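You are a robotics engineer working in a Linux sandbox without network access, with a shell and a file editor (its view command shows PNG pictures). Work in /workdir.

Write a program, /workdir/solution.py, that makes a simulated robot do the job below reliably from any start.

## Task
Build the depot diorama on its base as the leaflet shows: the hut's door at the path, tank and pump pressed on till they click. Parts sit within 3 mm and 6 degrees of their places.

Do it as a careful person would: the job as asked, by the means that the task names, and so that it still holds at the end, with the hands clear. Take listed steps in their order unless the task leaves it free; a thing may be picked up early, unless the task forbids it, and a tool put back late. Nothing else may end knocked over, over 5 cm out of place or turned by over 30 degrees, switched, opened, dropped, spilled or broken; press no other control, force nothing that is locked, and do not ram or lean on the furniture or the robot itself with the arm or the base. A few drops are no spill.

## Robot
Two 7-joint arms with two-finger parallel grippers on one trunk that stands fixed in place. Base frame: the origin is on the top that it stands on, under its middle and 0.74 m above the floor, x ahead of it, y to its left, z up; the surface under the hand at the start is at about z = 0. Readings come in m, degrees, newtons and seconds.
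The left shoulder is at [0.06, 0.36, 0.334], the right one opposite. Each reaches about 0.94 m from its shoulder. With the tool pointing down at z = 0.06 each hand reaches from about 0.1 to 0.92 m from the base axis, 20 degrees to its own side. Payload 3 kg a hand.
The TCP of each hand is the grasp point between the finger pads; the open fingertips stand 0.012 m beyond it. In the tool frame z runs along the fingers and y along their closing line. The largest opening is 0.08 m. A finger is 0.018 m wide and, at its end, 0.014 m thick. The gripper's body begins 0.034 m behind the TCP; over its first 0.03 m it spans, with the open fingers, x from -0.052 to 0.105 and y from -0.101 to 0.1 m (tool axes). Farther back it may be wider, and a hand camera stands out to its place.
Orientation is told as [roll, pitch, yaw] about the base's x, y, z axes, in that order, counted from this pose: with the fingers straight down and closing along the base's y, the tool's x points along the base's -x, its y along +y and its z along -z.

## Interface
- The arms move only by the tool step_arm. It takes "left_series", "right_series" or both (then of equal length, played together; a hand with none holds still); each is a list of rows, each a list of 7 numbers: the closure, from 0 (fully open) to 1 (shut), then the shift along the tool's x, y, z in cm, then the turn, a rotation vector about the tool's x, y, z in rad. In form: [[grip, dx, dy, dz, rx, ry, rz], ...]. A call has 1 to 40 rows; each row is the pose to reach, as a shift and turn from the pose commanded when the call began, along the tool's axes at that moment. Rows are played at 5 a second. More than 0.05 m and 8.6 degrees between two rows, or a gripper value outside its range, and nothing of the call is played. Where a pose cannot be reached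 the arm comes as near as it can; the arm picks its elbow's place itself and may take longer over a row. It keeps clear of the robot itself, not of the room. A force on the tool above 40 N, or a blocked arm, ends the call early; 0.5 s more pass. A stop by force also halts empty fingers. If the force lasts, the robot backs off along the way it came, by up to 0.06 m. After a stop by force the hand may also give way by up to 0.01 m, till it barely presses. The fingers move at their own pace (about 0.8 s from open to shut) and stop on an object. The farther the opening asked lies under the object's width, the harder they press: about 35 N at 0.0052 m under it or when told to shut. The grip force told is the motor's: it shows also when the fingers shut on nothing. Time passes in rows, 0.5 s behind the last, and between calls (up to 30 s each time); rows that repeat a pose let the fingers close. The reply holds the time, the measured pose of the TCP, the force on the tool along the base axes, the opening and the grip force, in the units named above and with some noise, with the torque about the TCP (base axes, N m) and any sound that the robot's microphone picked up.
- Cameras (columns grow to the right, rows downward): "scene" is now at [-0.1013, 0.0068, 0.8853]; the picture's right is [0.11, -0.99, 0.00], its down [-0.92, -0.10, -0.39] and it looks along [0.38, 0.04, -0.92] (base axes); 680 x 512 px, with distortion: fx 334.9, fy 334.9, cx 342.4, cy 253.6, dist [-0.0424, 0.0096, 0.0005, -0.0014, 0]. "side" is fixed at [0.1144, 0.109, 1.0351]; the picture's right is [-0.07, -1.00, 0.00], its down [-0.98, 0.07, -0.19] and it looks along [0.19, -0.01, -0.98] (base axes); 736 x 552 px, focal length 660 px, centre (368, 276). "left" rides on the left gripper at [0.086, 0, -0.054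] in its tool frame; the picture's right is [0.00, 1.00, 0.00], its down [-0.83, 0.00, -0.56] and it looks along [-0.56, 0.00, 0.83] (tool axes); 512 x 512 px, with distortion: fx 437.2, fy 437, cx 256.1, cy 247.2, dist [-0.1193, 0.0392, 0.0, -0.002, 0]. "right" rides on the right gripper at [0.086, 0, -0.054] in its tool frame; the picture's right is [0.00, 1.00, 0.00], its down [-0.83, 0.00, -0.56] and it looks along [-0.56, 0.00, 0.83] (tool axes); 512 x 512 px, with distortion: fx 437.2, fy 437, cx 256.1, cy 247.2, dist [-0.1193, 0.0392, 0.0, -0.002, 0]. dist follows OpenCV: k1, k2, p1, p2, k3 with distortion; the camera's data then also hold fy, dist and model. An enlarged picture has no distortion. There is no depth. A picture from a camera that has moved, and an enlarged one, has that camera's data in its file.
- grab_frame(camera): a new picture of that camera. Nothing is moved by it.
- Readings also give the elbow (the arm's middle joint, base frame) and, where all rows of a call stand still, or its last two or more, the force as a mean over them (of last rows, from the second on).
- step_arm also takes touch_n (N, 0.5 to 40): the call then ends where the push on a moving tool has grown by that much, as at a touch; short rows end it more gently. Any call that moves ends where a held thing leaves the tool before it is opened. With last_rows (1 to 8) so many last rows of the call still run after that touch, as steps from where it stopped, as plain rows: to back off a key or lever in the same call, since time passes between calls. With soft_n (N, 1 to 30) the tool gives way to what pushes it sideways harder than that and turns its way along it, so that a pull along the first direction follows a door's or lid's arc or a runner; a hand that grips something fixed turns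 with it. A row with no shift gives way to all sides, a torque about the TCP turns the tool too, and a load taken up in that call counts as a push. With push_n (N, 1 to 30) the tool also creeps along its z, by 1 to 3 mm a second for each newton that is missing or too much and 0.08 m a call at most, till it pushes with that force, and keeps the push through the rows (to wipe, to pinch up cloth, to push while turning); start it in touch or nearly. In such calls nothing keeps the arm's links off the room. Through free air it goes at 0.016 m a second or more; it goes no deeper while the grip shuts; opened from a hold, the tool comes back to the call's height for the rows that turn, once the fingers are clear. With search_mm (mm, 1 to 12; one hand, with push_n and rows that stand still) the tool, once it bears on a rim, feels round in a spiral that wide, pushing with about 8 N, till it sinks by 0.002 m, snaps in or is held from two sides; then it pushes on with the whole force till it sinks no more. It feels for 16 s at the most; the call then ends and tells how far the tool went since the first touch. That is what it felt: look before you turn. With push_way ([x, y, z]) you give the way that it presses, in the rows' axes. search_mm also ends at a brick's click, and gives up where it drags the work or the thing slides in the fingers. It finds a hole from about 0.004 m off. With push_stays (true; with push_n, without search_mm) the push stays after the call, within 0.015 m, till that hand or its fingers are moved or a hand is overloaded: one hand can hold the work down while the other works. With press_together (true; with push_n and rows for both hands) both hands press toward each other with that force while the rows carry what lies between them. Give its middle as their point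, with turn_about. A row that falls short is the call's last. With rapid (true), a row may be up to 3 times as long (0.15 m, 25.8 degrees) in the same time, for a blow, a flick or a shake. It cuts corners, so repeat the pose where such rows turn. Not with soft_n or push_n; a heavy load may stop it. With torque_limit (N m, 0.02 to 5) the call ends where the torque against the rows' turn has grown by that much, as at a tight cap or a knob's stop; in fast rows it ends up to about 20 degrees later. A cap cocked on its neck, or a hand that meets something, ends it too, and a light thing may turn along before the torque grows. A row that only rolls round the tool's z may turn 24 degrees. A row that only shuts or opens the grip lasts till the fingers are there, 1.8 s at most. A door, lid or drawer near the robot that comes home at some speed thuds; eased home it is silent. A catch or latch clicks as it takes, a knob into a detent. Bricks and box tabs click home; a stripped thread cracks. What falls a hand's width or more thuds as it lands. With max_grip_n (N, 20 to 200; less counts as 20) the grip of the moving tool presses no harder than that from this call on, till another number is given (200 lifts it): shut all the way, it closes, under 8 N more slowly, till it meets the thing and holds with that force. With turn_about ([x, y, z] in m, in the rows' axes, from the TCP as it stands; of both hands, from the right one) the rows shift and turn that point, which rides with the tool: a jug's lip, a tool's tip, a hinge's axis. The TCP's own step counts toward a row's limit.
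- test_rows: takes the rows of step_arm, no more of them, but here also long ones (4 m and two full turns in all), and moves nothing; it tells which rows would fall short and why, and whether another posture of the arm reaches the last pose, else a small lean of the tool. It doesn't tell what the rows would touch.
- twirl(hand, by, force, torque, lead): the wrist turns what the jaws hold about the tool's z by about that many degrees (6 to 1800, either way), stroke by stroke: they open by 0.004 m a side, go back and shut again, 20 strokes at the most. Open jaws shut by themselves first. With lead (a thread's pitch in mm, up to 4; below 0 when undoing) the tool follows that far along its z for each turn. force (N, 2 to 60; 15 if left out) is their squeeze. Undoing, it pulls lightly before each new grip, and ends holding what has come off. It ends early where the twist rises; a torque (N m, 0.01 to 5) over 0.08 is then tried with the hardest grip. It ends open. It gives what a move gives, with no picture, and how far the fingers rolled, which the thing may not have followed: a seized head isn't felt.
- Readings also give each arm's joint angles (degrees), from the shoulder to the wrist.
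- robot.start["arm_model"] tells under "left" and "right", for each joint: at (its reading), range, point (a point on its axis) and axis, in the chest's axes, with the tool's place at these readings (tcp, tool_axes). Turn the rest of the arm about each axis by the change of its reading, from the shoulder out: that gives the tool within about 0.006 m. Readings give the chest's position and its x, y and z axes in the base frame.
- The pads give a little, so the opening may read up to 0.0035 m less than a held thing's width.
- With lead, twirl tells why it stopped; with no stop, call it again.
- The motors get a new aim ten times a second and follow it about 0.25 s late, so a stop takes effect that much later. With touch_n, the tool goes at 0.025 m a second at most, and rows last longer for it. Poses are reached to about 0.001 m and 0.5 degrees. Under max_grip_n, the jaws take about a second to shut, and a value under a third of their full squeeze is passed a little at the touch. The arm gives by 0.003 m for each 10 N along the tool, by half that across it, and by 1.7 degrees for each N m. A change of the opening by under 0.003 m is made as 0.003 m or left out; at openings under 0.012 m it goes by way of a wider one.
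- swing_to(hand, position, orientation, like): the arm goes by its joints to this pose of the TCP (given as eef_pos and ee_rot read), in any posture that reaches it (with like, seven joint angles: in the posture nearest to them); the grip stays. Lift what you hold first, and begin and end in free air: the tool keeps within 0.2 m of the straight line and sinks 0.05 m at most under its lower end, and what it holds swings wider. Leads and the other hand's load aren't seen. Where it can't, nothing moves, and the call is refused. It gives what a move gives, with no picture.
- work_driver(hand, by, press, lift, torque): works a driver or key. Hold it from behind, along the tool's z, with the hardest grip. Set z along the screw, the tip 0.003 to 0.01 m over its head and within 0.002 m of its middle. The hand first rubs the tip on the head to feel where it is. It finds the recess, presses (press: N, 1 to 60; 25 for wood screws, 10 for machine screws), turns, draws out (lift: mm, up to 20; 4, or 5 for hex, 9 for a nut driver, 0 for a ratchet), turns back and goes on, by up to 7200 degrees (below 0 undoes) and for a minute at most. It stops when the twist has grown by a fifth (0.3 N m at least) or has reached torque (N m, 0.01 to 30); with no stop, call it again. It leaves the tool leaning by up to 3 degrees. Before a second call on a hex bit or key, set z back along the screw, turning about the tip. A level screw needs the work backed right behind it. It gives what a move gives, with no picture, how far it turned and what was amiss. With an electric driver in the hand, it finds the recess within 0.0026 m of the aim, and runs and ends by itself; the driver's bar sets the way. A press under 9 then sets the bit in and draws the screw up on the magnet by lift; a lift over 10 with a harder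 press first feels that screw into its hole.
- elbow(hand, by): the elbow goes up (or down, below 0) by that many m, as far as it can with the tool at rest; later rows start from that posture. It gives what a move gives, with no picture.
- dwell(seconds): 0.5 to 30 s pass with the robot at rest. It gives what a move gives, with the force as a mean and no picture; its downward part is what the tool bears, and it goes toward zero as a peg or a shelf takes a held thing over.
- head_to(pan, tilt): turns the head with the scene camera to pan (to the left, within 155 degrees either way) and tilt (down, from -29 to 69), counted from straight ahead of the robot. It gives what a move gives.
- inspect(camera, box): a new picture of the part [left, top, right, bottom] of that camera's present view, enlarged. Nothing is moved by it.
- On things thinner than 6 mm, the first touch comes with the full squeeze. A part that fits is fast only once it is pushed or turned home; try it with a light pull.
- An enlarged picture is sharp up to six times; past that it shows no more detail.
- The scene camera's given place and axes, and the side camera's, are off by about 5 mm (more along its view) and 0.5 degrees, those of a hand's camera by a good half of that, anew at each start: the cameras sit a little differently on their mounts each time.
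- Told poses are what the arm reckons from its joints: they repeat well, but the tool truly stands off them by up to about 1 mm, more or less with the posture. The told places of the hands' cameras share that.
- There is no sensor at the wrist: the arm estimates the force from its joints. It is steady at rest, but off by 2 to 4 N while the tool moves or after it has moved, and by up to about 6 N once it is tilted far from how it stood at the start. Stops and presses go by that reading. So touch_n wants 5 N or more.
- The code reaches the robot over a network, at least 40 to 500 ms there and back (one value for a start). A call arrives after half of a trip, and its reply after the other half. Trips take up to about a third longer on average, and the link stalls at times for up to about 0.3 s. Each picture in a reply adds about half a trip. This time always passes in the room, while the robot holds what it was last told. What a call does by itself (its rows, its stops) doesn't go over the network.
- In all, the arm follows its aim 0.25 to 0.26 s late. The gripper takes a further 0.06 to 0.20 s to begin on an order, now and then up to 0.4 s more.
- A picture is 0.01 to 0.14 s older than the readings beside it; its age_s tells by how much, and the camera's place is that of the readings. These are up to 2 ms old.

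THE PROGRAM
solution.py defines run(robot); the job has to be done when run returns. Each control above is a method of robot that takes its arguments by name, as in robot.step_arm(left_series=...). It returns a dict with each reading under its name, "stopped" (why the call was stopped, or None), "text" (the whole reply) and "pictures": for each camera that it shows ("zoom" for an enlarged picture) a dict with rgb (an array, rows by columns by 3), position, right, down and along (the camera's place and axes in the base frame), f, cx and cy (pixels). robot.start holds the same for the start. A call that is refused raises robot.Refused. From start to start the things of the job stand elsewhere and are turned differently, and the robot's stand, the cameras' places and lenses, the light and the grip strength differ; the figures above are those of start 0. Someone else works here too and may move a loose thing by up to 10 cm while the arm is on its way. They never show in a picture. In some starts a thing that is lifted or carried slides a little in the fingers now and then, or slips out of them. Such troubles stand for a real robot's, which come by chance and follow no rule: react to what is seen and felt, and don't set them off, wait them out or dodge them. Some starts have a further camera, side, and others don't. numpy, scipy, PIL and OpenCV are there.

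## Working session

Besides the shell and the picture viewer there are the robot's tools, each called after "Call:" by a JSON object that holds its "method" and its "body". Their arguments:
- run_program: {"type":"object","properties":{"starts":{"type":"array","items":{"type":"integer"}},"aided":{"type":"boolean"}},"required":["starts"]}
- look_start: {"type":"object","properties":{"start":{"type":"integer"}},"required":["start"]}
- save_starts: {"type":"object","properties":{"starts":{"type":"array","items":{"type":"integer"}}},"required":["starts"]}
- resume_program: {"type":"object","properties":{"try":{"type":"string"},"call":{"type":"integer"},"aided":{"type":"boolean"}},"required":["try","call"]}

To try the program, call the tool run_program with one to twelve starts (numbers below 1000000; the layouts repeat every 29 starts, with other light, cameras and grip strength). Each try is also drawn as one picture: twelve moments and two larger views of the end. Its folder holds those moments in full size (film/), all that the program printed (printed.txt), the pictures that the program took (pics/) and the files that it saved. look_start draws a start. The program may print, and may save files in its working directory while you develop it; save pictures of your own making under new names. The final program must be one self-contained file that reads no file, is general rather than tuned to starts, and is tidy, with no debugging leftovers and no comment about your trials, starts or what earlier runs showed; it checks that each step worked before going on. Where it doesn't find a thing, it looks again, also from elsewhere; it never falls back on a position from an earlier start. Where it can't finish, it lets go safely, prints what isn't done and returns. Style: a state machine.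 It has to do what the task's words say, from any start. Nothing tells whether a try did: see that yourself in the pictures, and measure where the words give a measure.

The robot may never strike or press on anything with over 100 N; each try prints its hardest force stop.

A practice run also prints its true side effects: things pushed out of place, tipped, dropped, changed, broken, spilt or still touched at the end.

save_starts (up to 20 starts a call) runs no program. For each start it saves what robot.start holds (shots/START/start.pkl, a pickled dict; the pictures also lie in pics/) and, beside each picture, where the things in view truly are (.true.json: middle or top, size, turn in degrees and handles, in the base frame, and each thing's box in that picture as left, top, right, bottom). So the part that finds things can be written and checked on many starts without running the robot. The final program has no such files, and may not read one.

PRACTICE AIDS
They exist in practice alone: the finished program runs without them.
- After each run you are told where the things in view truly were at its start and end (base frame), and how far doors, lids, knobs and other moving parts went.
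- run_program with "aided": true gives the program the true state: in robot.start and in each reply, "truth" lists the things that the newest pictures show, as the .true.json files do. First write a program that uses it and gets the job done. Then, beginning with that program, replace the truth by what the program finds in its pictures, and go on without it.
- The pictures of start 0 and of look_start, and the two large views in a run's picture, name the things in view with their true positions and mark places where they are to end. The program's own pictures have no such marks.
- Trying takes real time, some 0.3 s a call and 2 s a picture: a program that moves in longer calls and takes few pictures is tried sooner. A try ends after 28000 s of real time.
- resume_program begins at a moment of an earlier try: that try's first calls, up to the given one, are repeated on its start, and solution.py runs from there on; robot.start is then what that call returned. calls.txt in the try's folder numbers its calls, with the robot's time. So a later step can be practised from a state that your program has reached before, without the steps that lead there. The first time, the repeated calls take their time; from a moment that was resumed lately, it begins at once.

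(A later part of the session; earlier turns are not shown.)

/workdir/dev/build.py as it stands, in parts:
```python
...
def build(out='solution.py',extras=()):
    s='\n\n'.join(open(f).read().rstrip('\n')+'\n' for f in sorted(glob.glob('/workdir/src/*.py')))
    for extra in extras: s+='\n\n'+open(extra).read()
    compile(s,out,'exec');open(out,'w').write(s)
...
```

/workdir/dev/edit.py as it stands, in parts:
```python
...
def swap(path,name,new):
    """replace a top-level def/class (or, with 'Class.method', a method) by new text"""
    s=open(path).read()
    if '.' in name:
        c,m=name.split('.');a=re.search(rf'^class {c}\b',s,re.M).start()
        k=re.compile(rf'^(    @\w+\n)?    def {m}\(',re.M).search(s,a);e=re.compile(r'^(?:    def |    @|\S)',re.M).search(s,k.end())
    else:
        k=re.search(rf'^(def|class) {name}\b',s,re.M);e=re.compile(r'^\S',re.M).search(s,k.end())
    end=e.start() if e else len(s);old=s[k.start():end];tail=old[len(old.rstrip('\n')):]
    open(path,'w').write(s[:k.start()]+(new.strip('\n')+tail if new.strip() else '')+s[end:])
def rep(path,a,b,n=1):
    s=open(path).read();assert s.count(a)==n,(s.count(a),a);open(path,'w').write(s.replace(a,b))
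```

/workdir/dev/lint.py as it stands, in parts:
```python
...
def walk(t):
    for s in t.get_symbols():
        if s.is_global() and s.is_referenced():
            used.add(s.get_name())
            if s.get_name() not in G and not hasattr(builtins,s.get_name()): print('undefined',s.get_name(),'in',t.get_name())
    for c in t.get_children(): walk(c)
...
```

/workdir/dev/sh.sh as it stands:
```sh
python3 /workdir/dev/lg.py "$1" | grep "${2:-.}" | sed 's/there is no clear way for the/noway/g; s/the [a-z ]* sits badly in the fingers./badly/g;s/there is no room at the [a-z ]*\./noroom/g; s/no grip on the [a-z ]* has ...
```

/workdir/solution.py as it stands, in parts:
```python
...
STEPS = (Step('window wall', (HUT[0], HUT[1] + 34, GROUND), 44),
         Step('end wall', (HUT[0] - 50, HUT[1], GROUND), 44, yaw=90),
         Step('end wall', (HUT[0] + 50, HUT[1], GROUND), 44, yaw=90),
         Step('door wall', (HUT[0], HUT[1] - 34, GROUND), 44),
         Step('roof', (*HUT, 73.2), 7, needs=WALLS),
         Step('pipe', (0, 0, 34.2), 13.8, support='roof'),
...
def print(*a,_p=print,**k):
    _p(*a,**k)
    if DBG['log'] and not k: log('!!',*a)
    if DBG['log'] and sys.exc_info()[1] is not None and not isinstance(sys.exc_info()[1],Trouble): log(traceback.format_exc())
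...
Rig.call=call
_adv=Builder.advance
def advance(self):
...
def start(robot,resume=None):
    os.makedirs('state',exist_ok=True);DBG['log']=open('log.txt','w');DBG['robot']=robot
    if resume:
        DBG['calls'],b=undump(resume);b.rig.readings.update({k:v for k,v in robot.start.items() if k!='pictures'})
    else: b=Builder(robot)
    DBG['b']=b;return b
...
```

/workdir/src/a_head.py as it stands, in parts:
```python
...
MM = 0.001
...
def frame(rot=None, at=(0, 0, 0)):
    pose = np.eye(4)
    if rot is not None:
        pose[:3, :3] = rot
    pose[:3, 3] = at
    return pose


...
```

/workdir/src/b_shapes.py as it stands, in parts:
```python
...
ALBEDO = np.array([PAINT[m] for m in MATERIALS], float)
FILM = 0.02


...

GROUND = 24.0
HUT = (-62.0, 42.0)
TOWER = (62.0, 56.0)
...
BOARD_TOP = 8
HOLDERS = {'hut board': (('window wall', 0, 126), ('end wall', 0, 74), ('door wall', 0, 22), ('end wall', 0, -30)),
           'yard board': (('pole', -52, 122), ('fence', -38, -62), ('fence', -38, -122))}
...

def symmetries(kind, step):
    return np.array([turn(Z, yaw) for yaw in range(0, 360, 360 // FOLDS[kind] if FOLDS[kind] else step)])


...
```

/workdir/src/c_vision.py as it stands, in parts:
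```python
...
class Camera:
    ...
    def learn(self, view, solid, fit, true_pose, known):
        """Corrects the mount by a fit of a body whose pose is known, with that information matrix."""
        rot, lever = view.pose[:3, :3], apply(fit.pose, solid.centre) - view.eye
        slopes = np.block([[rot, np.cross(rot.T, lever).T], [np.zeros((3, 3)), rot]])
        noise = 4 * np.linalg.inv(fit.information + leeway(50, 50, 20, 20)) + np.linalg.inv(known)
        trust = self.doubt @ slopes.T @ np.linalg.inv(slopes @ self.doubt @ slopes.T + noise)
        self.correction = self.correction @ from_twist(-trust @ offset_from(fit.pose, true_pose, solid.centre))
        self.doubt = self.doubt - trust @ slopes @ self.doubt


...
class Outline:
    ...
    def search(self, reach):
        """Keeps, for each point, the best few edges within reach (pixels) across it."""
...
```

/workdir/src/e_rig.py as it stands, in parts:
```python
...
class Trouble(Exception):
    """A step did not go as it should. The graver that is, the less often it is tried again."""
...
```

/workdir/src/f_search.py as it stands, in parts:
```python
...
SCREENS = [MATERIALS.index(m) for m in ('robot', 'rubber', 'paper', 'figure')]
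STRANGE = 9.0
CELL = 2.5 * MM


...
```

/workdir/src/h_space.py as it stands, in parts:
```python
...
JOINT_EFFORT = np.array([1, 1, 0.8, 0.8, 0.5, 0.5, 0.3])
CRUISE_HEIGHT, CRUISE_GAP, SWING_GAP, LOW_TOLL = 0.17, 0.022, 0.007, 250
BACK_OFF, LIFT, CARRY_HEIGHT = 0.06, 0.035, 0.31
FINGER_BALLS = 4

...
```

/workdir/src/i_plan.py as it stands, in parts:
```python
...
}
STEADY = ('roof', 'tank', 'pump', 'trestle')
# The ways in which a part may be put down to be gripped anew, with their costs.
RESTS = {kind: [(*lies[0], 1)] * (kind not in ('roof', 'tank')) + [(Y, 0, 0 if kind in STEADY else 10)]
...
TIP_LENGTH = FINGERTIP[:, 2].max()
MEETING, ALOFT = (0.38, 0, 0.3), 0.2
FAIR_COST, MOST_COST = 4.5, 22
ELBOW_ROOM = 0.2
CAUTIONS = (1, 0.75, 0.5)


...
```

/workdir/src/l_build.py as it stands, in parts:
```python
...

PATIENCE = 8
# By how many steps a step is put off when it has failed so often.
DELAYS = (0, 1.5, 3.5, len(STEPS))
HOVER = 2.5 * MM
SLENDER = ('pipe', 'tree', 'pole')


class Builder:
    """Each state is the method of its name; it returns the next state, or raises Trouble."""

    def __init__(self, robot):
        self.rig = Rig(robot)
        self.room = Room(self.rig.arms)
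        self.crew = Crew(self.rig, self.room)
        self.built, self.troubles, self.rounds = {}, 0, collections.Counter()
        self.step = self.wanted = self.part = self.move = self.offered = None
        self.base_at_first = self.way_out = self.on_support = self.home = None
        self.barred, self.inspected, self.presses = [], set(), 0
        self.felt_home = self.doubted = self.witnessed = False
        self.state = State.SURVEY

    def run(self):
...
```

Call:
{"method": "run_program", "body": {"starts": [45,46,47,48,49,50,51,52,53,54,55,56]}}

```text
start 45: the program ran to its end; ended at 857 s after 502 calls; force stops 0; side effects: none; picture: runs/028_start45/film.png
truly, at the start (base frame, m): diorama base middle [0.377, 0.103, 0.034], turned -101.0 degrees; door wall middle [0.404, 0.364, 0.036], turned -95.0 degrees; window wall middle [0.507, 0.355, 0.036], turned -95.0 degrees; end wall middle [0.352, 0.368, 0.036], turned -95.0 degrees; end wall middle [0.456, 0.359, 0.036], turned -95.0 degrees; hut roof middle [0.12, 0.163, 0.024], turned 47.0 degrees; stove pipe middle [0.442, -0.187, 0.029], turned 110.0 degrees; tower trestle middle [0.122, 0.004, 0.048], turned -50.0 degrees; telegraph pole middle [0.463, -0.121, 0.078], turned -95.0 degrees; fir tree middle [0.502, -0.326, 0.063], turned -38.0 degrees; picket fence middle [0.219, -0.114, 0.033], turned -95.0 degrees; picket fence middle [0.279, -0.119, 0.033], turned -95.0 degrees; water tank middle [0.326, -0.228, 0.029], turned -166.0 degrees; fuel pump middle [0.26, -0.223, 0.017], turned 152.0 degrees; diorama leaflet middle [0.634, 0.095, 0.133], turned -96.0 degrees; nose case middle [0.403, -0.472, 0.024], turned -95.0 degrees
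truly, at the end (base frame, m): diorama base middle [0.377, 0.103, 0.034], turned -101.0 degrees; door wall middle [0.397, 0.162, 0.052], turned -101.0 degrees; window wall middle [0.464, 0.149, 0.052], turned -101.0 degrees; end wall middle [0.44, 0.204, 0.052], turned 169.0 degrees; end wall middle [0.421, 0.106, 0.052], turned -11.0 degrees; hut roof middle [0.431, 0.156, 0.097], turned -101.0 degrees; stove pipe middle [0.431, 0.156, 0.128], turned -27.0 degrees; tower trestle middle [0.42, 0.031, 0.058], turned -101.0 degrees; telegraph pole middle [0.366, 0.223, 0.08], turned -101.0 degrees; fir tree middle [0.351, 0.002, 0.073], turned 30.0 degrees; picket fence middle [0.296, 0.117, 0.035], turned -101.0 degrees; picket fence middle [0.279, 0.028, 0.035], turned -101.0 degrees; water tank middle [0.42, 0.031, 0.115], turned -68.0 degrees; fuel pump middle [0.344, 0.081, 0.05], turned -173.0 degrees
Could not go to the part and check that it is still there: the door wall has been moved.
The diorama is built.

start 46: the program ran to its end; ended at 797 s after 492 calls; force stops 0; side effects: none; picture: runs/028_start46/film.png
truly, at the start (base frame, m): diorama base middle [0.402, 0.193, 0.034], turned -105.0 degrees; door wall middle [0.37, 0.482, 0.036], turned -92.0 degrees; window wall middle [0.474, 0.479, 0.036], turned -92.0 degrees; end wall middle [0.318, 0.484, 0.036], turned -92.0 degrees; end wall middle [0.422, 0.481, 0.036], turned -92.0 degrees; hut roof middle [0.225, 0.473, 0.032], turned -7.0 degrees; stove pipe middle [0.19, 0.16, 0.006], turned 102.0 degrees; tower trestle middle [0.537, -0.189, 0.048], turned -115.0 degrees; telegraph pole middle [0.488, -0.028, 0.078], turned -95.0 degrees; fir tree middle [0.129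, 0.071, 0.063], turned -107.0 degrees; picket fence middle [0.244, -0.019, 0.033], turned -95.0 degrees; picket fence middle [0.304, -0.025, 0.033], turned -95.0 degrees; water tank middle [0.344, -0.089, 0.029], turned 11.0 degrees; fuel pump middle [0.27, -0.201, 0.009], turned 81.0 degrees; diorama leaflet middle [0.646, 0.115, 0.133], turned -95.0 degrees; hut parts board middle [0.348, 0.483, 0.011], turned -92.0 degrees
truly, at the end (base frame, m): diorama base middle [0.402, 0.193, 0.034], turned -105.0 degrees; door wall middle [0.426, 0.251, 0.052], turned 75.0 degrees; window wall middle [0.492, 0.234, 0.052], turned -105.0 degrees; end wall middle [0.472, 0.29, 0.052], turned -15.0 degrees; end wall middle [0.446, 0.194, 0.052], turned -15.0 degrees; hut roof middle [0.459, 0.241, 0.097], turned -105.0 degrees; stove pipe middle [0.459, 0.241, 0.128], turned -14.0 degrees; tower trestle middle [0.441, 0.118, 0.058], turned -15.0 degrees; telegraph pole middle [0.399, 0.314, 0.08], turned -104.0 degrees; fir tree middle [0.37, 0.094, 0.073], turned -155.0 degrees; picket fence middle [0.323, 0.212, 0.035], turned 75.0 degrees; picket fence middle [0.3, 0.125, 0.035], turned -105.0 degrees; water tank middle [0.441, 0.118, 0.115], turned 49.0 degrees; fuel pump middle [0.368, 0.173, 0.05], turned -54.0 degrees
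The diorama is built.

start 47: the program ran to its end; ended at 810 s after 520 calls; force stops 0; side effects: none; picture: runs/028_start47/film.png
truly, at the start (base frame, m): diorama base middle [0.376, 0.297, 0.034], turned -87.0 degrees; door wall middle [0.316, 0.556, 0.036], turned -93.0 degrees; window wall middle [0.42, 0.55, 0.036], turned -93.0 degrees; end wall middle [0.264, 0.56, 0.036], turned -93.0 degrees; end wall middle [0.368, 0.553, 0.036], turned -93.0 degrees; stove pipe middle [0.314, -0.118, 0.006], turned -169.0 degrees; tower trestle middle [0.462, -0.113, 0.048], turned -12.0 degrees; telegraph pole middle [0.455, 0.087, 0.078], turned -88.0 degrees; fir tree middle [0.546, 0.013, 0.063], turned 61.0 degrees; picket fence middle [0.212, 0.064, 0.033], turned -88.0 degrees; picket fence middle [0.272, 0.066, 0.033], turned -88.0 degrees; water tank middle [0.325, 0.067, 0.029], turned 137.0 degrees; fuel pump middle [0.241, -0.038, 0.017], turned -109.0 degrees; hut parts board middle [0.294, 0.558, 0.011], turned -93.0 degrees; diorama leaflet middle [0.612, 0.279, 0.133], turned -89.0 degrees; yard parts board middle [0.335, 0.031, 0.012], turned -88.0 degrees
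truly, at the end (base frame, m): diorama base middle [0.376, 0.297, 0.034], turned -87.0 degrees; door wall middle [0.381, 0.36, 0.052], turned -87.0 degrees; window wall middle [0.449, 0.362, 0.052], turned 93.0 degrees; end wall middle [0.413, 0.411, 0.052], turned 3.0 degrees; end wall middle [0.417, 0.311, 0.052], turned -177.0 degrees; hut roof middle [0.415, 0.361, 0.097], turned 93.0 degrees; stove pipe middle [0.415, 0.361, 0.128], turned -146.0 degrees; tower trestle middle [0.435, 0.238, 0.058], turned 92.0 degrees; telegraph pole middle [0.336, 0.412, 0.08], turned -87.0 degrees; fir tree middle [0.374, 0.193, 0.073], turned 58.0 degrees; picket fence middle [0.294, 0.292, 0.035], turned -87.0 degrees; picket fence middle [0.298, 0.202, 0.035], turned -87.0 degrees; water tank middle [0.435, 0.238, 0.115], turned 108.0 degrees; fuel pump middle [0.349, 0.268, 0.05], turned 79.0 degrees
Could not line it up with its seat: the fence may have slid in the fingers.
The diorama is built.

start 48: the program ran to its end; ended at 951 s after 539 calls; force stops 1, the hardest at 40 N; side effects: none; picture: runs/028_start48/film.png
truly, at the start (base frame, m): diorama base middle [0.342, 0.028, 0.034], turned 170.0 degrees; door wall middle [0.391, 0.25, 0.036], turned -97.0 degrees; window wall middle [0.494, 0.238, 0.036], turned -97.0 degrees; end wall middle [0.339, 0.256, 0.036], turned -97.0 degrees; end wall middle [0.442, 0.244, 0.036], turned -97.0 degrees; hut roof middle [0.12, 0.172, 0.024], turned 114.0 degrees; stove pipe middle [0.456, -0.432, 0.006], turned 167.0 degrees; tower trestle middle [0.106, -0.164, 0.048], turned -167.0 degrees; telegraph pole middle [0.461, -0.23, 0.078], turned -95.0 degrees; fir tree middle [0.619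, -0.343, 0.063], turned -148.0 degrees; picket fence middle [0.217, -0.221, 0.033], turned -95.0 degrees; picket fence middle [0.276, -0.226, 0.033], turned -95.0 degrees; water tank middle [0.413, -0.213, 0.029], turned -168.0 degrees; fuel pump middle [0.203, -0.143, 0.009], turned 125.0 degrees; diorama leaflet middle [0.624, -0.031, 0.133], turned -95.0 degrees; nose case middle [0.398, -0.58, 0.024], turned -95.0 degrees
truly, at the end (base frame, m): diorama base middle [0.343, 0.028, 0.034], turned 170.0 degrees; door wall middle [0.402, 0.008, 0.052], turned 170.0 degrees; window wall middle [0.39, -0.058, 0.052], turned 170.0 degrees; end wall middle [0.445, -0.034, 0.052], turned 80.0 degrees; end wall middle [0.347, -0.016, 0.052], turned 80.0 degrees; hut roof middle [0.396, -0.025, 0.097], turned -11.0 degrees; stove pipe middle [0.396, -0.025, 0.128], turned 94.0 degrees; tower trestle middle [0.272, -0.016, 0.058], turned -100.0 degrees; telegraph pole middle [0.463, 0.04, 0.08], turned 170.0 degrees; fir tree middle [0.241, 0.052, 0.073], turned 63.0 degrees; picket fence middle [0.356, 0.108, 0.035], turned 170.0 degrees; picket fence middle [0.267, 0.125, 0.035], turned 170.0 degrees; water tank middle [0.272, -0.016, 0.115], turned 31.0 degrees; fuel pump middle [0.32, 0.06, 0.05], turned -89.0 degrees
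Could not see the part and the base from near by: the pipe is not where it was seen.
Could not bring it to its goal: stopped (left hand): the held thing left the tool; the commanded pose is now the measured one.
Could not see whether it still sits in the fingers as it was gripped: the trestle has slipped out.
The diorama is built.

start 49: the program ran to its end; ended at 980 s after 552 calls; force stops 0; side effects: none; picture: runs/028_start49/film.png
truly, at the start (base frame, m): diorama base middle [0.393, 0.053, 0.034], turned -100.0 degrees; door wall middle [0.314, 0.33, 0.036], turned -89.0 degrees; window wall middle [0.418, 0.333, 0.036], turned -89.0 degrees; end wall middle [0.262, 0.329, 0.036], turned -89.0 degrees; end wall middle [0.366, 0.331, 0.036], turned -89.0 degrees; hut roof middle [0.587, 0.37, 0.024], turned -82.0 degrees; stove pipe middle [0.146, -0.231, 0.006], turned 105.0 degrees; tower trestle middle [0.253, -0.335, 0.026], turned -102.0 degrees; telegraph pole middle [0.49, -0.163, 0.078], turned -90.0 degrees; fir tree middle [0.638, -0.25, 0.063], turned -107.0 degrees; picket fence middle [0.246, -0.177, 0.033], turned -90.0 degrees; picket fence middle [0.306, -0.177, 0.033], turned -90.0 degrees; water tank middle [0.371, -0.276, 0.029], turned -73.0 degrees; fuel pump middle [0.342, -0.181, 0.017], turned -39.0 degrees; diorama leaflet middle [0.64, 0.028, 0.133], turned -90.0 degrees; yard parts board middle [0.368, -0.215, 0.012], turned -90.0 degrees
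truly, at the end (base frame, m): diorama base middle [0.394, 0.053, 0.034], turned -100.0 degrees; door wall middle [0.412, 0.113, 0.052], turned -100.0 degrees; window wall middle [0.479, 0.101, 0.052], turned -100.0 degrees; end wall middle [0.454, 0.156, 0.052], turned 170.0 degrees; end wall middle [0.437, 0.058, 0.052], turned -10.0 degrees; hut roof middle [0.446, 0.107, 0.097], turned -100.0 degrees; stove pipe middle [0.446, 0.107, 0.128], turned -59.0 degrees; tower trestle middle [0.438, -0.018, 0.058], turned -100.0 degrees; telegraph pole middle [0.38, 0.173, 0.08], turned -100.0 degrees; fir tree middle [0.37, -0.049, 0.073], turned 63.0 degrees; picket fence middle [0.313, 0.064, 0.035], turned -100.0 degrees; picket fence middle [0.297, -0.024, 0.035], turned -100.0 degrees; water tank middle [0.438, -0.018, 0.115], turned 162.0 degrees; fuel pump middle [0.361, 0.03, 0.05], turned -115.0 degrees
The diorama is built.

start 50: the program ran to its end; ended at 906 s after 535 calls; force stops 0; side effects: none; picture: runs/028_start50/film.png
truly, at the start (base frame, m): diorama base middle [0.359, 0.07, 0.034], turned 87.0 degrees; door wall middle [0.333, 0.326, 0.036], turned -88.0 degrees; window wall middle [0.437, 0.33, 0.036], turned -88.0 degrees; end wall middle [0.281, 0.325, 0.036], turned -88.0 degrees; end wall middle [0.385, 0.328, 0.036], turned -88.0 degrees; hut roof middle [0.134, -0.025, 0.024], turned -164.0 degrees; stove pipe middle [0.425, -0.366, 0.006], turned -130.0 degrees; tower trestle middle [0.113, -0.152, 0.048], turned 42.0 degrees; telegraph pole middle [0.481, -0.139, 0.078], turned -87.0 degrees; fir tree middle [0.584, -0.227, 0.063], turned -135.0 degrees; picket fence middle [0.238, -0.164, 0.033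], turned -87.0 degrees; picket fence middle [0.298, -0.161, 0.033], turned -87.0 degrees; water tank middle [0.401, -0.192, 0.029], turned -74.0 degrees; fuel pump middle [0.275, -0.19, 0.017], turned 73.0 degrees; diorama leaflet middle [0.624, 0.068, 0.133], turned -86.0 degrees; nose case middle [0.468, -0.495, 0.024], turned -87.0 degrees
truly, at the end (base frame, m): diorama base middle [0.358, 0.07, 0.034], turned 87.0 degrees; door wall middle [0.347, 0.009, 0.052], turned -93.0 degrees; window wall middle [0.279, 0.012, 0.052], turned -93.0 degrees; end wall middle [0.31, -0.039, 0.052], turned -3.0 degrees; end wall middle [0.316, 0.06, 0.052], turned 177.0 degrees; hut roof middle [0.313, 0.011, 0.097], turned -93.0 degrees; stove pipe middle [0.313, 0.011, 0.128], turned -166.0 degrees; tower trestle middle [0.306, 0.135, 0.058], turned -93.0 degrees; telegraph pole middle [0.386, -0.048, 0.08], turned -93.0 degrees; fir tree middle [0.37, 0.174, 0.073], turned -81.0 degrees; picket fence middle [0.44, 0.067, 0.035], turned -93.0 degrees; picket fence middle [0.445, 0.157, 0.035], turned -93.0 degrees; water tank middle [0.306, 0.135, 0.115], turned -42.0 degrees; fuel pump middle [0.388, 0.097, 0.05], turned -117.0 degrees
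Could not line it up with its seat: the window wall may have slid in the fingers.
Could not grip it and lift it: the roof did not come up.
The diorama is built.

start 51: the program ran to its end; ended at 992 s after 567 calls; force stops 0; side effects: none; picture: runs/028_start51/film.png
truly, at the start (base frame, m): diorama base middle [0.326, 0.02, 0.034], turned -97.0 degrees; door wall middle [0.41, 0.275, 0.036], turned -94.0 degrees; window wall middle [0.514, 0.268, 0.036], turned -94.0 degrees; end wall middle [0.358, 0.278, 0.036], turned -94.0 degrees; end wall middle [0.462, 0.272, 0.036], turned -94.0 degrees; hut roof middle [0.134, 0.136, 0.024], turned 80.0 degrees; stove pipe middle [0.256, -0.402, 0.006], turned -138.0 degrees; tower trestle middle [0.113, 0.03, 0.048], turned 2.0 degrees; telegraph pole middle [0.489, -0.204, 0.078], turned -94.0 degrees; fir tree middle [0.128, -0.132, 0.063], turned 48.0 degrees; picket fence middle [0.244, -0.203, 0.033], turned -94.0 degrees; picket fence middle [0.304, -0.206, 0.033], turned -94.0 degrees; water tank middle [0.275, -0.295, 0.029], turned -94.0 degrees; fuel pump middle [0.198, -0.263, 0.013], turned -167.0 degrees; diorama leaflet middle [0.654, -0.003, 0.133], turned -93.0 degrees; propeller middle [0.34, -0.472, 0.016], turned -4.0 degrees
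truly, at the end (base frame, m): diorama base middle [0.326, 0.02, 0.034], turned -97.0 degrees; door wall middle [0.342, 0.081, 0.052], turned -97.0 degrees; window wall middle [0.409, 0.073, 0.052], turned 83.0 degrees; end wall middle [0.382, 0.127, 0.052], turned 173.0 degrees; end wall middle [0.369, 0.027, 0.052], turned -7.0 degrees; hut roof middle [0.376, 0.078, 0.097], turned -97.0 degrees; stove pipe middle [0.376, 0.078, 0.128], turned -23.0 degrees; tower trestle middle [0.375, -0.048, 0.058], turned -97.0 degrees; telegraph pole middle [0.306, 0.139, 0.08], turned -97.0 degrees; fir tree middle [0.308, -0.082, 0.073], turned -58.0 degrees; picket fence middle [0.245, 0.028, 0.035], turned -97.0 degrees; picket fence middle [0.234, -0.061, 0.035], turned 83.0 degrees; water tank middle [0.375, -0.048, 0.115], turned 162.0 degrees; fuel pump middle [0.295, -0.004, 0.05], turned -30.0 degrees
The diorama is built.

start 52: the program ran to its end; ended at 1045 s after 535 calls; force stops 0; side effects: none; picture: runs/028_start52/film.png
truly, at the start (base frame, m): diorama base middle [0.367, 0.127, 0.034], turned -95.0 degrees; door wall middle [0.384, 0.402, 0.036], turned -91.0 degrees; window wall middle [0.488, 0.4, 0.036], turned -91.0 degrees; end wall middle [0.332, 0.403, 0.036], turned -91.0 degrees; end wall middle [0.436, 0.401, 0.036], turned -91.0 degrees; hut roof middle [0.25, 0.5, 0.031], turned 131.0 degrees; stove pipe middle [0.206, -0.27, 0.006], turned 126.0 degrees; tower trestle middle [0.194, 0.088, 0.048], turned 33.0 degrees; telegraph pole middle [0.465, -0.095, 0.078], turned -95.0 degrees; fir tree middle [0.351, -0.08, 0.071], turned 174.0 degrees; picket fence middle [0.221, -0.086, 0.033], turned -95.0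 degrees; picket fence middle [0.281, -0.091, 0.033], turned -95.0 degrees; water tank middle [0.25, -0.202, 0.029], turned -58.0 degrees; fuel pump middle [0.156, -0.071, 0.009], turned 162.0 degrees; diorama leaflet middle [0.635, 0.117, 0.133], turned -98.0 degrees; hut parts board middle [0.362, 0.402, 0.011], turned -91.0 degrees
truly, at the end (base frame, m): diorama base middle [0.367, 0.127, 0.034], turned -95.0 degrees; door wall middle [0.38, 0.188, 0.052], turned 85.0 degrees; window wall middle [0.448, 0.182, 0.052], turned 85.0 degrees; end wall middle [0.418, 0.235, 0.052], turned 175.0 degrees; end wall middle [0.41, 0.135, 0.052], turned 175.0 degrees; hut roof middle [0.415, 0.184, 0.097], turned 85.0 degrees; stove pipe middle [0.415, 0.185, 0.128], turned -107.0 degrees; tower trestle middle [0.418, 0.06, 0.058], turned -95.0 degrees; telegraph pole middle [0.343, 0.245, 0.08], turned -95.0 degrees; fir tree middle [0.352, 0.024, 0.073], turned 135.0 degrees; picket fence middle [0.285, 0.132, 0.035], turned -95.0 degrees; picket fence middle [0.278, 0.042, 0.035], turned -95.0 degrees; water tank middle [0.418, 0.06, 0.115], turned 58.0 degrees; fuel pump middle [0.337, 0.101, 0.05], turned 92.0 degrees
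The diorama is built.

start 53: the program ran to its end; ended at 1095 s after 563 calls; force stops 0; side effects: none; picture: runs/028_start53/film.png
truly, at the start (base frame, m): diorama base middle [0.334, 0.182, 0.034], turned -83.0 degrees; door wall middle [0.327, 0.455, 0.036], turned -86.0 degrees; window wall middle [0.431, 0.461, 0.036], turned -86.0 degrees; end wall middle [0.275, 0.451, 0.036], turned -86.0 degrees; end wall middle [0.379, 0.458, 0.036], turned -86.0 degrees; hut roof middle [0.164, 0.49, 0.032], turned -172.0 degrees; stove pipe middle [0.281, -0.012, 0.029], turned 9.0 degrees; tower trestle middle [0.367, -0.009, 0.056], turned -117.0 degrees; telegraph pole middle [0.493, -0.027, 0.078], turned -85.0 degrees; fir tree middle [0.599, -0.088, 0.063], turned -35.0 degrees; picket fence middle [0.251, -0.061, 0.033], turned -85.0 degrees; picket fence middle [0.31, -0.056, 0.033], turned -85.0 degrees; water tank middle [0.405, -0.112, 0.029], turned 31.0 degrees; fuel pump middle [0.344, -0.077, 0.017], turned -10.0 degrees; diorama leaflet middle [0.613, 0.332, 0.133], turned -87.0 degrees; yard parts board middle [0.375, -0.089, 0.012], turned -85.0 degrees
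truly, at the end (base frame, m): diorama base middle [0.334, 0.182, 0.034], turned -83.0 degrees; door wall middle [0.334, 0.245, 0.052], turned 97.0 degrees; window wall middle [0.402, 0.253, 0.052], turned 97.0 degrees; end wall middle [0.362, 0.298, 0.052], turned -173.0 degrees; end wall middle [0.374, 0.199, 0.052], turned -173.0 degrees; hut roof middle [0.368, 0.249, 0.097], turned 97.0 degrees; stove pipe middle [0.368, 0.249, 0.128], turned -113.0 degrees; tower trestle middle [0.398, 0.127, 0.058], turned 97.0 degrees; telegraph pole middle [0.286, 0.293, 0.08], turned -83.0 degrees; fir tree middle [0.341, 0.078, 0.073], turned 133.0 degrees; picket fence middle [0.253, 0.169, 0.035], turned 97.0 degrees; picket fence middle [0.265, 0.08, 0.035], turned -83.0 degrees; water tank middle [0.398, 0.127, 0.115], turned 26.0 degrees; fuel pump middle [0.31, 0.15, 0.05], turned 16.0 degrees
Could not line it up with its seat: the door wall may have slid in the fingers.
Could not see the part and the base from near by: the pipe is not where it was seen.
Could not ease it in and push it home: the tank does not go in.
Could not ease it in and push it home: the tree does not go in.
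The diorama is built.

start 54: the program ran to its end; ended at 1197 s after 584 calls; force stops 0; side effects: none; picture: runs/028_start54/film.png
truly, at the start (base frame, m): diorama base middle [0.324, 0.441, 0.034], turned -83.0 degrees; door wall middle [0.318, 0.724, 0.036], turned -84.0 degrees; window wall middle [0.422, 0.734, 0.036], turned -84.0 degrees; end wall middle [0.267, 0.718, 0.036], turned -84.0 degrees; end wall middle [0.37, 0.729, 0.036], turned -84.0 degrees; stove pipe middle [0.075, 0.137, 0.006], turned 123.0 degrees; tower trestle middle [0.033, 0.208, 0.043], turned 119.0 degrees; telegraph pole middle [0.467, 0.259, 0.078], turned -84.0 degrees; fir tree middle [0.261, 0.056, 0.063], turned -32.0 degrees; picket fence middle [0.226, 0.22, 0.033], turned -84.0 degrees; picket fence middle [0.285, 0.226, 0.033], turned -84.0 degrees; water tank middle [0.422, 0.18, 0.029], turned -20.0 degrees; fuel pump middle [0.326, 0.15, 0.017], turned -45.0 degrees; diorama leaflet middle [0.598, 0.459, 0.133], turned -84.0 degrees; yard parts board middle [0.351, 0.194, 0.012], turned -84.0 degrees; nose case middle [0.474, -0.098, 0.024], turned -84.0 degrees
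truly, at the end (base frame, m): diorama base middle [0.348, 0.457, 0.034], turned -83.0 degrees; door wall middle [0.348, 0.519, 0.052], turned 97.0 degrees; window wall middle [0.416, 0.528, 0.052], turned -83.0 degrees; end wall middle [0.376, 0.573, 0.052], turned -173.0 degrees; end wall middle [0.388, 0.474, 0.052], turned 7.0 degrees; hut roof middle [0.381, 0.523, 0.097], turned 97.0 degrees; stove pipe middle [0.381, 0.523, 0.128], turned 77.0 degrees; tower trestle middle [0.411, 0.402, 0.058], turned -173.0 degrees; telegraph pole middle [0.3, 0.568, 0.08], turned 97.0 degrees; fir tree middle [0.354, 0.353, 0.073], turned -52.0 degrees; picket fence middle [0.267, 0.445, 0.035], turned -83.0 degrees; picket fence middle [0.277, 0.355, 0.035], turned -83.0 degrees; water tank middle [0.411, 0.402, 0.115], turned 34.0 degrees; fuel pump middle [0.323, 0.426, 0.05], turned 138.0 degrees
Could not grip it and lift it: the door wall did not come up.
Could not see the part and the base from near by: the pipe is not where it was seen.
The diorama is built.

start 55: the program ran to its end; ended at 930 s after 553 calls; force stops 0; side effects: none; picture: runs/028_start55/film.png
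truly, at the start (base frame, m): diorama base middle [0.319, 0.376, 0.034], turned -79.0 degrees; door wall middle [0.335, 0.646, 0.036], turned -88.0 degrees; window wall middle [0.439, 0.65, 0.036], turned -88.0 degrees; end wall middle [0.283, 0.645, 0.036], turned -88.0 degrees; end wall middle [0.387, 0.648, 0.036], turned -88.0 degrees; hut roof middle [0.016, 0.541, 0.024], turned -117.0 degrees; stove pipe middle [0.291, -0.044, 0.006], turned 95.0 degrees; tower trestle middle [0.448, -0.018, 0.048], turned -25.0 degrees; telegraph pole middle [0.451, 0.172, 0.078], turned -88.0 degrees; fir tree middle [0.161, -0.028, 0.063], turned -110.0 degrees; picket fence middle [0.207, 0.15, 0.033], turned -88.0 degrees; picket fence middle [0.267, 0.152, 0.033], turned -88.0 degrees; water tank middle [0.377, 0.074, 0.029], turned -13.0 degrees; fuel pump middle [0.3, 0.068, 0.017], turned 90.0 degrees; diorama leaflet middle [0.59, 0.389, 0.133], turned -90.0 degrees; yard parts board middle [0.33, 0.116, 0.012], turned -88.0 degrees
truly, at the end (base frame, m): diorama base middle [0.352, 0.375, 0.034], turned -88.0 degrees; door wall middle [0.358, 0.437, 0.052], turned -88.0 degrees; window wall middle [0.426, 0.439, 0.052], turned -88.0 degrees; end wall middle [0.393, 0.389, 0.052], turned -178.0 degrees; end wall middle [0.39, 0.488, 0.052], turned 2.0 degrees; hut roof middle [0.391, 0.439, 0.097], turned -88.0 degrees; stove pipe middle [0.392, 0.439, 0.128], turned -115.0 degrees; tower trestle middle [0.41, 0.315, 0.058], turned -178.0 degrees; telegraph pole middle [0.314, 0.489, 0.08], turned 92.0 degrees; fir tree middle [0.35, 0.271, 0.073], turned -161.0 degrees; picket fence middle [0.27, 0.37, 0.035], turned -88.0 degrees; picket fence middle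 [0.273, 0.28, 0.035], turned -88.0 degrees; water tank middle [0.41, 0.315, 0.115], turned -118.0 degrees; fuel pump middle [0.325, 0.346, 0.05], turned 20.0 degrees
The diorama is built.

start 56: the program ran to its end; ended at 908 s after 548 calls; force stops 0; side effects: none; picture: runs/028_start56/film.png
truly, at the start (base frame, m): diorama base middle [0.387, 0.484, 0.034], turned -94.0 degrees; door wall middle [0.408, 0.75, 0.036], turned -98.0 degrees; window wall middle [0.511, 0.735, 0.036], turned -98.0 degrees; end wall middle [0.357, 0.757, 0.036], turned -98.0 degrees; end wall middle [0.46, 0.743, 0.036], turned -98.0 degrees; hut roof middle [0.135, 0.508, 0.024], turned -52.0 degrees; stove pipe middle [0.301, 0.253, 0.029], turned 89.0 degrees; tower trestle middle [0.402, 0.211, 0.056], turned -119.0 degrees; telegraph pole middle [0.456, 0.229, 0.078], turned -92.0 degrees; fir tree middle [0.182, 0.104, 0.071], turned 72.0 degrees; picket fence middle [0.212, 0.224, 0.033], turned -92.0 degrees; picket fence middle [0.272, 0.222, 0.033], turned -92.0 degrees; water tank middle [0.351, 0.102, 0.029], turned 29.0 degrees; fuel pump middle [0.254, 0.123, 0.017], turned 50.0 degrees; nose case middle [0.414, -0.106, 0.024], turned -96.0 degrees; propeller middle [0.32, -0.018, 0.016], turned -6.0 degrees
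truly, at the end (base frame, m): diorama base middle [0.388, 0.484, 0.034], turned -94.0 degrees; door wall middle [0.4, 0.545, 0.052], turned 86.0 degrees; window wall middle [0.468, 0.541, 0.052], turned -94.0 degrees; end wall middle [0.438, 0.593, 0.052], turned 176.0 degrees; end wall middle [0.43, 0.493, 0.052], turned -4.0 degrees; hut roof middle [0.434, 0.542, 0.097], turned 86.0 degrees; stove pipe middle [0.435, 0.542, 0.128], turned -22.0 degrees; tower trestle middle [0.439, 0.418, 0.058], turned -94.0 degrees; telegraph pole middle [0.362, 0.602, 0.08], turned -94.0 degrees; fir tree middle [0.374, 0.381, 0.073], turned 88.0 degrees; picket fence middle [0.306, 0.488, 0.035], turned 86.0 degrees; picket fence middle [0.299, 0.398, 0.035], turned -94.0 degrees; water tank middle [0.439, 0.418, 0.115], turned 108.0 degrees; fuel pump middle [0.358, 0.458, 0.05], turned 64.0 degrees
Could not line it up with its seat: the end wall may have slid in the fingers.
Could not line it up with its seat: the door wall may have slid in the fingers.
The diorama is built.
```

```bash
cd /workdir; cp -r src bak/src_028; ls runs/028_start45; for d in runs/028_*; do echo -n "${d#*start}: snaps $(grep -c "snap\|click" $d/log.txt) order "; grep -E '^\[[0-9]+\] RELEASE' $d/log.txt | awk '{printf "%s ", substr($3,1,4)}'; echo; done; grep -n -B3 -A2 "above 40\|force on the tool\|40 N" runs/028_start48/log.txt | grep -v fit# | cut -c1-200 | head -12;  for s in 48 53; do echo == $s; W=420 sh dev/sh.sh $s '!\['; done
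```

```text
calls.txt
film
film.png
log.txt
pics
printed.txt
solution.py
state
45: snaps 2 order wind end end door roof pipe tres tank pump tree pole fenc fenc 
46: snaps 2 order wind end end door roof pipe tres tank pump tree pole fenc fenc 
47: snaps 2 order wind end end door roof pipe tres tank pump tree pole fenc fenc 
48: snaps 2 order wind end end door roof pipe tres tank pump tree pole fenc fenc 
49: snaps 2 order wind end end door roof pipe tres tank pump tree pole fenc fenc 
50: snaps 2 order wind end end door roof pipe tres tank pump tree pole fenc fenc 
51: snaps 2 order wind end end door roof pipe tres tank pump tree pole fenc fenc 
52: snaps 2 order wind end end door roof pipe tres tank pump tree pole fenc fenc 
53: snaps 2 order wind end end door roof pipe tres tank pump tree pole fenc fenc 
54: snaps 2 order wind end end door roof pipe tres tank pump tree pole fenc fenc 
55: snaps 2 order wind end end door roof pipe tres tank pump tree pole fenc fenc 
56: snaps 2 order wind end end door roof pipe tres tank pump tree pole fenc fenc 
1808-  490 step_arm {'touch_n': 9} l [356.2  109.55  66.4 ] F[ 0.4  0.5 -0.2] o73.4 rows3 T[-0.17  0.09 -0.06]  
1809-[164] INSERT fence call=490 t=869 cpu=159
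1810-  491 step_arm {'touch_n': 6} l [356.1  109.75  57.9 ] F[ 1.3  3.6 -0.2] o73.4 rows7 T[ 0.02  0.22 -0.13]  
1811:  492 step_arm {'touch_n': 10} l [356.   109.65  51.1 ] F[ 1.   0.9 -1. ] o73.4 rows4 T[-0.16  0.09 -0.13] stopped in row 4 (left hand): the force on the tool passed its limit at 40 N (the readin
1812:  493 step_arm {'push_n': 12} l [356.   109.65  51.1 ] F[0.1 1.6 8.8] o73.4 rows5 T[-0.16  0.47 -0.13]  {'stops so far': '1, the hardest at 40 N'}
1813:  494 step_arm  l [356.   109.65  51.1 ] F[-2.1  1.6  7. ] o73.4 rows1 T[-0.04  0.02 -0.14]  {'stops so far': '1, the hardest at 40 N'}
1814-    shortfall 0.3
1815-[165] RELEASE fence call=494 t=874 cpu=159
1816:  495 step_arm  l [355.9  109.75  51.3 ] F[ 0.9 -0.7 -3.2] o80.1 rows3 T[-0.05  0.14 -0.12]  {'stops so far': '1, the hardest at 40 N'}
1817:  496 step_arm  l [355.5  110.55 107.9 ] F[-0.1  0.4 -3.3] o80.1 rows8 T[-0.13  0.01 -0.08]  {'stops so far': '1, the hardest at 40 N'}
1818-    on seat [-0.17  0.25  0.28]mm [ -0.47  -0.19 179.97]deg [0.4 0.3 0.3] True
1819-[166] CHECK fence call=496 t=879 cpu=159
== 48
[59] t=294 LOCATE: ![59]notthere r4.6/18/67 W[67][1.5 -1.5 -2.4] sf-0.0  [0.3 -0.1 0.1] 
[75] t=377 LOCATE: l1.0/7/7 ![79]stopped (left hand): the held thing left the tool; the comma ![82]the trestle has slipped out. l1.0/9/30 W[90][-0.2 -0.1 -0.1] sf-0.8  [0.5 -0.3 0.3] 
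[183] t=945 FINISH: ![183]!! The diorama is built.
== 53
[37] t=243 LOCATE: r2.4/22/23 ![43]the door wall may have slid in the fingers. W[47][1.3 0.1 -1.1] S sf-0.2  [0.2 -0.3 0.9] 
[66] t=383 LOCATE: ![66]notthere r1.2/7/7 W[74][0.1 0.1 0.] sf-0.3  [0.4 -0.1 0.5] 
[93] t=513 LOCATE: l0.3/0/0 S ![100]the tank does not go in. sf10.9 W[104][0.8 -0.3 -1.1] sf0.1  [0.6 -0.1 0.1] 
[142] t=797 LOCATE: l0.2/0/0 W[148][-7.8 -0.2 7.] S ![152]the tree does not go in. sf16.1 W[156][-1.8 0.6 1.7] sf0.1  [0.3 0.6 0.5] 
[203] t=1087 FINISH: ![203]!! The diorama is built.
```

```bash
cd /workdir; cat > dev/tmp0.py <<'E'
from edit import *
S='/workdir/src/'
def doc(f,name,text):
    s=open(S+f).read();a=0
    if '.' in name: c,name=name.split('.');a=re.search(rf'^class {c}\b',s,re.M).start();ind='    '
    else: ind=''
    m=re.compile(rf'^{ind}def {name}\(.*\):\n',re.M).search(s,a)
    assert not s[m.end():].lstrip().startswith('"""'),name
    open(S+f,'w').write(s[:m.end()]+f'{ind}    """{text}"""\n'+s[m.end():])
for f,name,text in [
 ('a_head.py','frame','A pose, as a 4 by 4 matrix.'),
 ('a_head.py','from_twist','The pose given by a shift and a rotation vector.'),
 ('a_head.py','about','A rotation about a point instead of the origin.'),
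 ('b_shapes.py','block','The corners of a box, from its limits along each axis.'),
 ('b_shapes.py','slab','The corners of a box, from its middle, its widths and its two heights.'),
 ('b_shapes.py','lathe','Rings of points round an upright axis, one for each (radius, height).'),
 ('b_shapes.py','symmetries','The turns in which a thing looks alike; for a round one, every so many degrees.'),
 ('c_vision.py','offset_from',"The shift of a body's centre and its turn from one pose to another, along the base's axes."),
 ('c_vision.py','nudged','A pose changed by such an offset.'),
 ('c_vision.py','View.on_level','Where the rays through pixels meet a height.'),
 ('e_rig.py','Rig.zoom_box',"The part of a camera's view that shows points, or None if that is nearly all of it."),
 ('g_room.py','Room.bodies','(solid, pose) of the table and of all things that have been found, but these.'),
 ('i_plan.py','alike','Whether two poses of the tool are nearly the same.'),
 ('k_crew.py','padded','The corners of small cubes round points.'),
 ('l_build.py','Builder.advance','Runs the present state and tells the next one.'),
 ('l_build.py','Builder.note_held',"Takes a pose for the held part's own, provided that the fingers still hold it."),
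 ('l_build.py','Builder.shortfall','How far the tool is above the pose that seats the part.'),
]: doc(f,name,text)
rep(S+'h_space.py','''CRUISE_HEIGHT, CRUISE_GAP, SWING_GAP, LOW_TOLL = 0.17, 0.022, 0.007, 250
BACK_OFF, LIFT, CARRY_HEIGHT = 0.06, 0.035, 0.31
''','''CRUISE_HEIGHT, LOW_TOLL = 0.17, 250  # a swing under this height pays this toll
CARRY_HEIGHT = 0.31  # a part is rather carried under this height, for it may fall
CRUISE_GAP, SWING_GAP = 0.022, 0.007  # the room that a swing wants on its way, and at its ends
BACK_OFF, LIFT = 0.06, 0.035  # how far a hand goes straight: empty along its fingers, laden upward
''')
rep(S+'i_plan.py','''MEETING, ALOFT = (0.38, 0, 0.3), 0.2
FAIR_COST, MOST_COST = 4.5, 22
ELBOW_ROOM = 0.2
CAUTIONS = (1, 0.75, 0.5)
''','''MEETING = (0.38, 0, 0.3)  # where one hand passes a part to the other
ALOFT = 0.2  # the height above which the table doesn't hamper a hand
FAIR_COST, MOST_COST = 4.5, 22  # of a move that is good enough, and of the worst that is tried
ELBOW_ROOM = 0.2  # how near a neighbour may be in the hand's way
CAUTIONS = (1, 0.75, 0.5)  # shares of the usual margins, for when these leave no move
''')
rep(S+'i_plan.py',"STEADY = ('roof', 'tank', 'pump', 'trestle')\n","STEADY = ('roof', 'tank', 'pump', 'trestle')  # parts that stand safely without a holder\n")
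rep(S+'f_search.py','''STRANGE = 9.0
CELL = 2.5 * MM
''','''STRANGE = 9.0  # the misfit of a colour that no known body explains
CELL = 2.5 * MM
''')
rep(S+'b_shapes.py','FILM = 0.02\n','FILM = 0.02  # the thickness of a coat of paint\n')
rep(S+'b_shapes.py','GROUND = 24.0\n',"# The base's layout in its own frame.\nGROUND = 24.0\n")
rep(S+'b_shapes.py',"HOLDERS = {","# The parts that come standing in a board's holders, and where on the board these are.\nHOLDERS = {")
rep(S+'l_build.py','''PATIENCE = 8
# By how many steps a step is put off when it has failed so often.
DELAYS = (0, 1.5, 3.5, len(STEPS))
HOVER = 2.5 * MM
SLENDER = ('pipe', 'tree', 'pole')
''','''PATIENCE = 8  # the sum of troubles at which a try at a step is given up
DELAYS = (0, 1.5, 3.5, len(STEPS))  # by how many steps a step is put off when it has been given up so often
HOVER = 2.5 * MM  # how far over its seat's rim a part is lined up
SLENDER = ('pipe', 'tree', 'pole')  # parts that can swivel in the fingers unseen by that hand's camera
''')
rep(S+'l_build.py','''    """Each state is the method of its name; it returns the next state, or raises Trouble."""
''','''    """Each state is the method of its name; it returns the next state, or raises Trouble.

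    A step goes CHOOSE, LOCATE, PLAN, REACH, GRASP, CARRY, EYE, AIM, INSERT, RELEASE, CHECK. A part that has to be
    gripped anew goes from EYE to OFFER or REST, and on from PLAN. Any trouble leads to RECOVER.
    """
''')
E
cd dev; python3 tmp0.py; python3 build.py final; python3 lint.py; cd ..; awk 'length>120' solution.py | wc -l; wc solution.py; grep -n -i -E "open\(|pickle|import |truth|debug|trial|start [0-9]|earlier|todo|print\(" solution.py | cut -c1-150; python3 -m pyflakes solution.py 2>&1 | head -3; python3 - <<'E'
import ast,glob
def strip(src):
    t=ast.parse(src)
    for n in ast.walk(t):
        if isinstance(n,(ast.FunctionDef,ast.ClassDef,ast.Module)) and ast.get_docstring(n): n.body=n.body[1:] or [ast.Pass()]
    return ast.unparse(t).split('\n')
import difflib
a=strip('\n'.join(open(f).read() for f in sorted(glob.glob('/workdir/bak/src_028/*.py'))));b=strip(open('/workdir/solution.py').read())
print('\n'.join(l for l in difflib.unified_diff(a,b,n=0,lineterm='') if l[0] in '+-'))
E
```

```text
unused globals ['_']
unused attrs ['gravity']
long lines 0 of 3030
0
  3030  19814 160004 solution.py
8:import collections
9:import contextlib
10:import copy
11:import enum
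12:import itertools
14:import cv2
15:import numpy as np
16:from scipy.sparse.csgraph import dijkstra
17:from scipy.spatial import ConvexHull, cKDTree
18:from scipy.spatial.distance import cdist
19:from scipy.spatial.transform import Rotation
2545:                    fresh = all(np.linalg.norm(place - earlier) > 0.04 for earlier in studied)
2633:            print(f'Could not {self.state.value}: {trouble}.')
3024:                print(f'Could not clear the {hand} hand away: {trouble}.')
3026:        print(f'Not done: {", ".join(left)}.' if left else 'The diorama is built.')
python3.13: No module named pyflakes
--- 
+++ 
-CRUISE_HEIGHT, CRUISE_GAP, SWING_GAP, LOW_TOLL = (0.17, 0.022, 0.007, 250)
-BACK_OFF, LIFT, CARRY_HEIGHT = (0.06, 0.035, 0.31)
+CRUISE_HEIGHT, LOW_TOLL = (0.17, 250)
+CARRY_HEIGHT = 0.31
+CRUISE_GAP, SWING_GAP = (0.022, 0.007)
+BACK_OFF, LIFT = (0.06, 0.035)
-MEETING, ALOFT = ((0.38, 0, 0.3), 0.2)
+MEETING = (0.38, 0, 0.3)
+ALOFT = 0.2
```

```bash
cd /workdir; cp -r src bak/src_final1; cp solution.py bak/solution_final1.py
```

```text
(no output)
```

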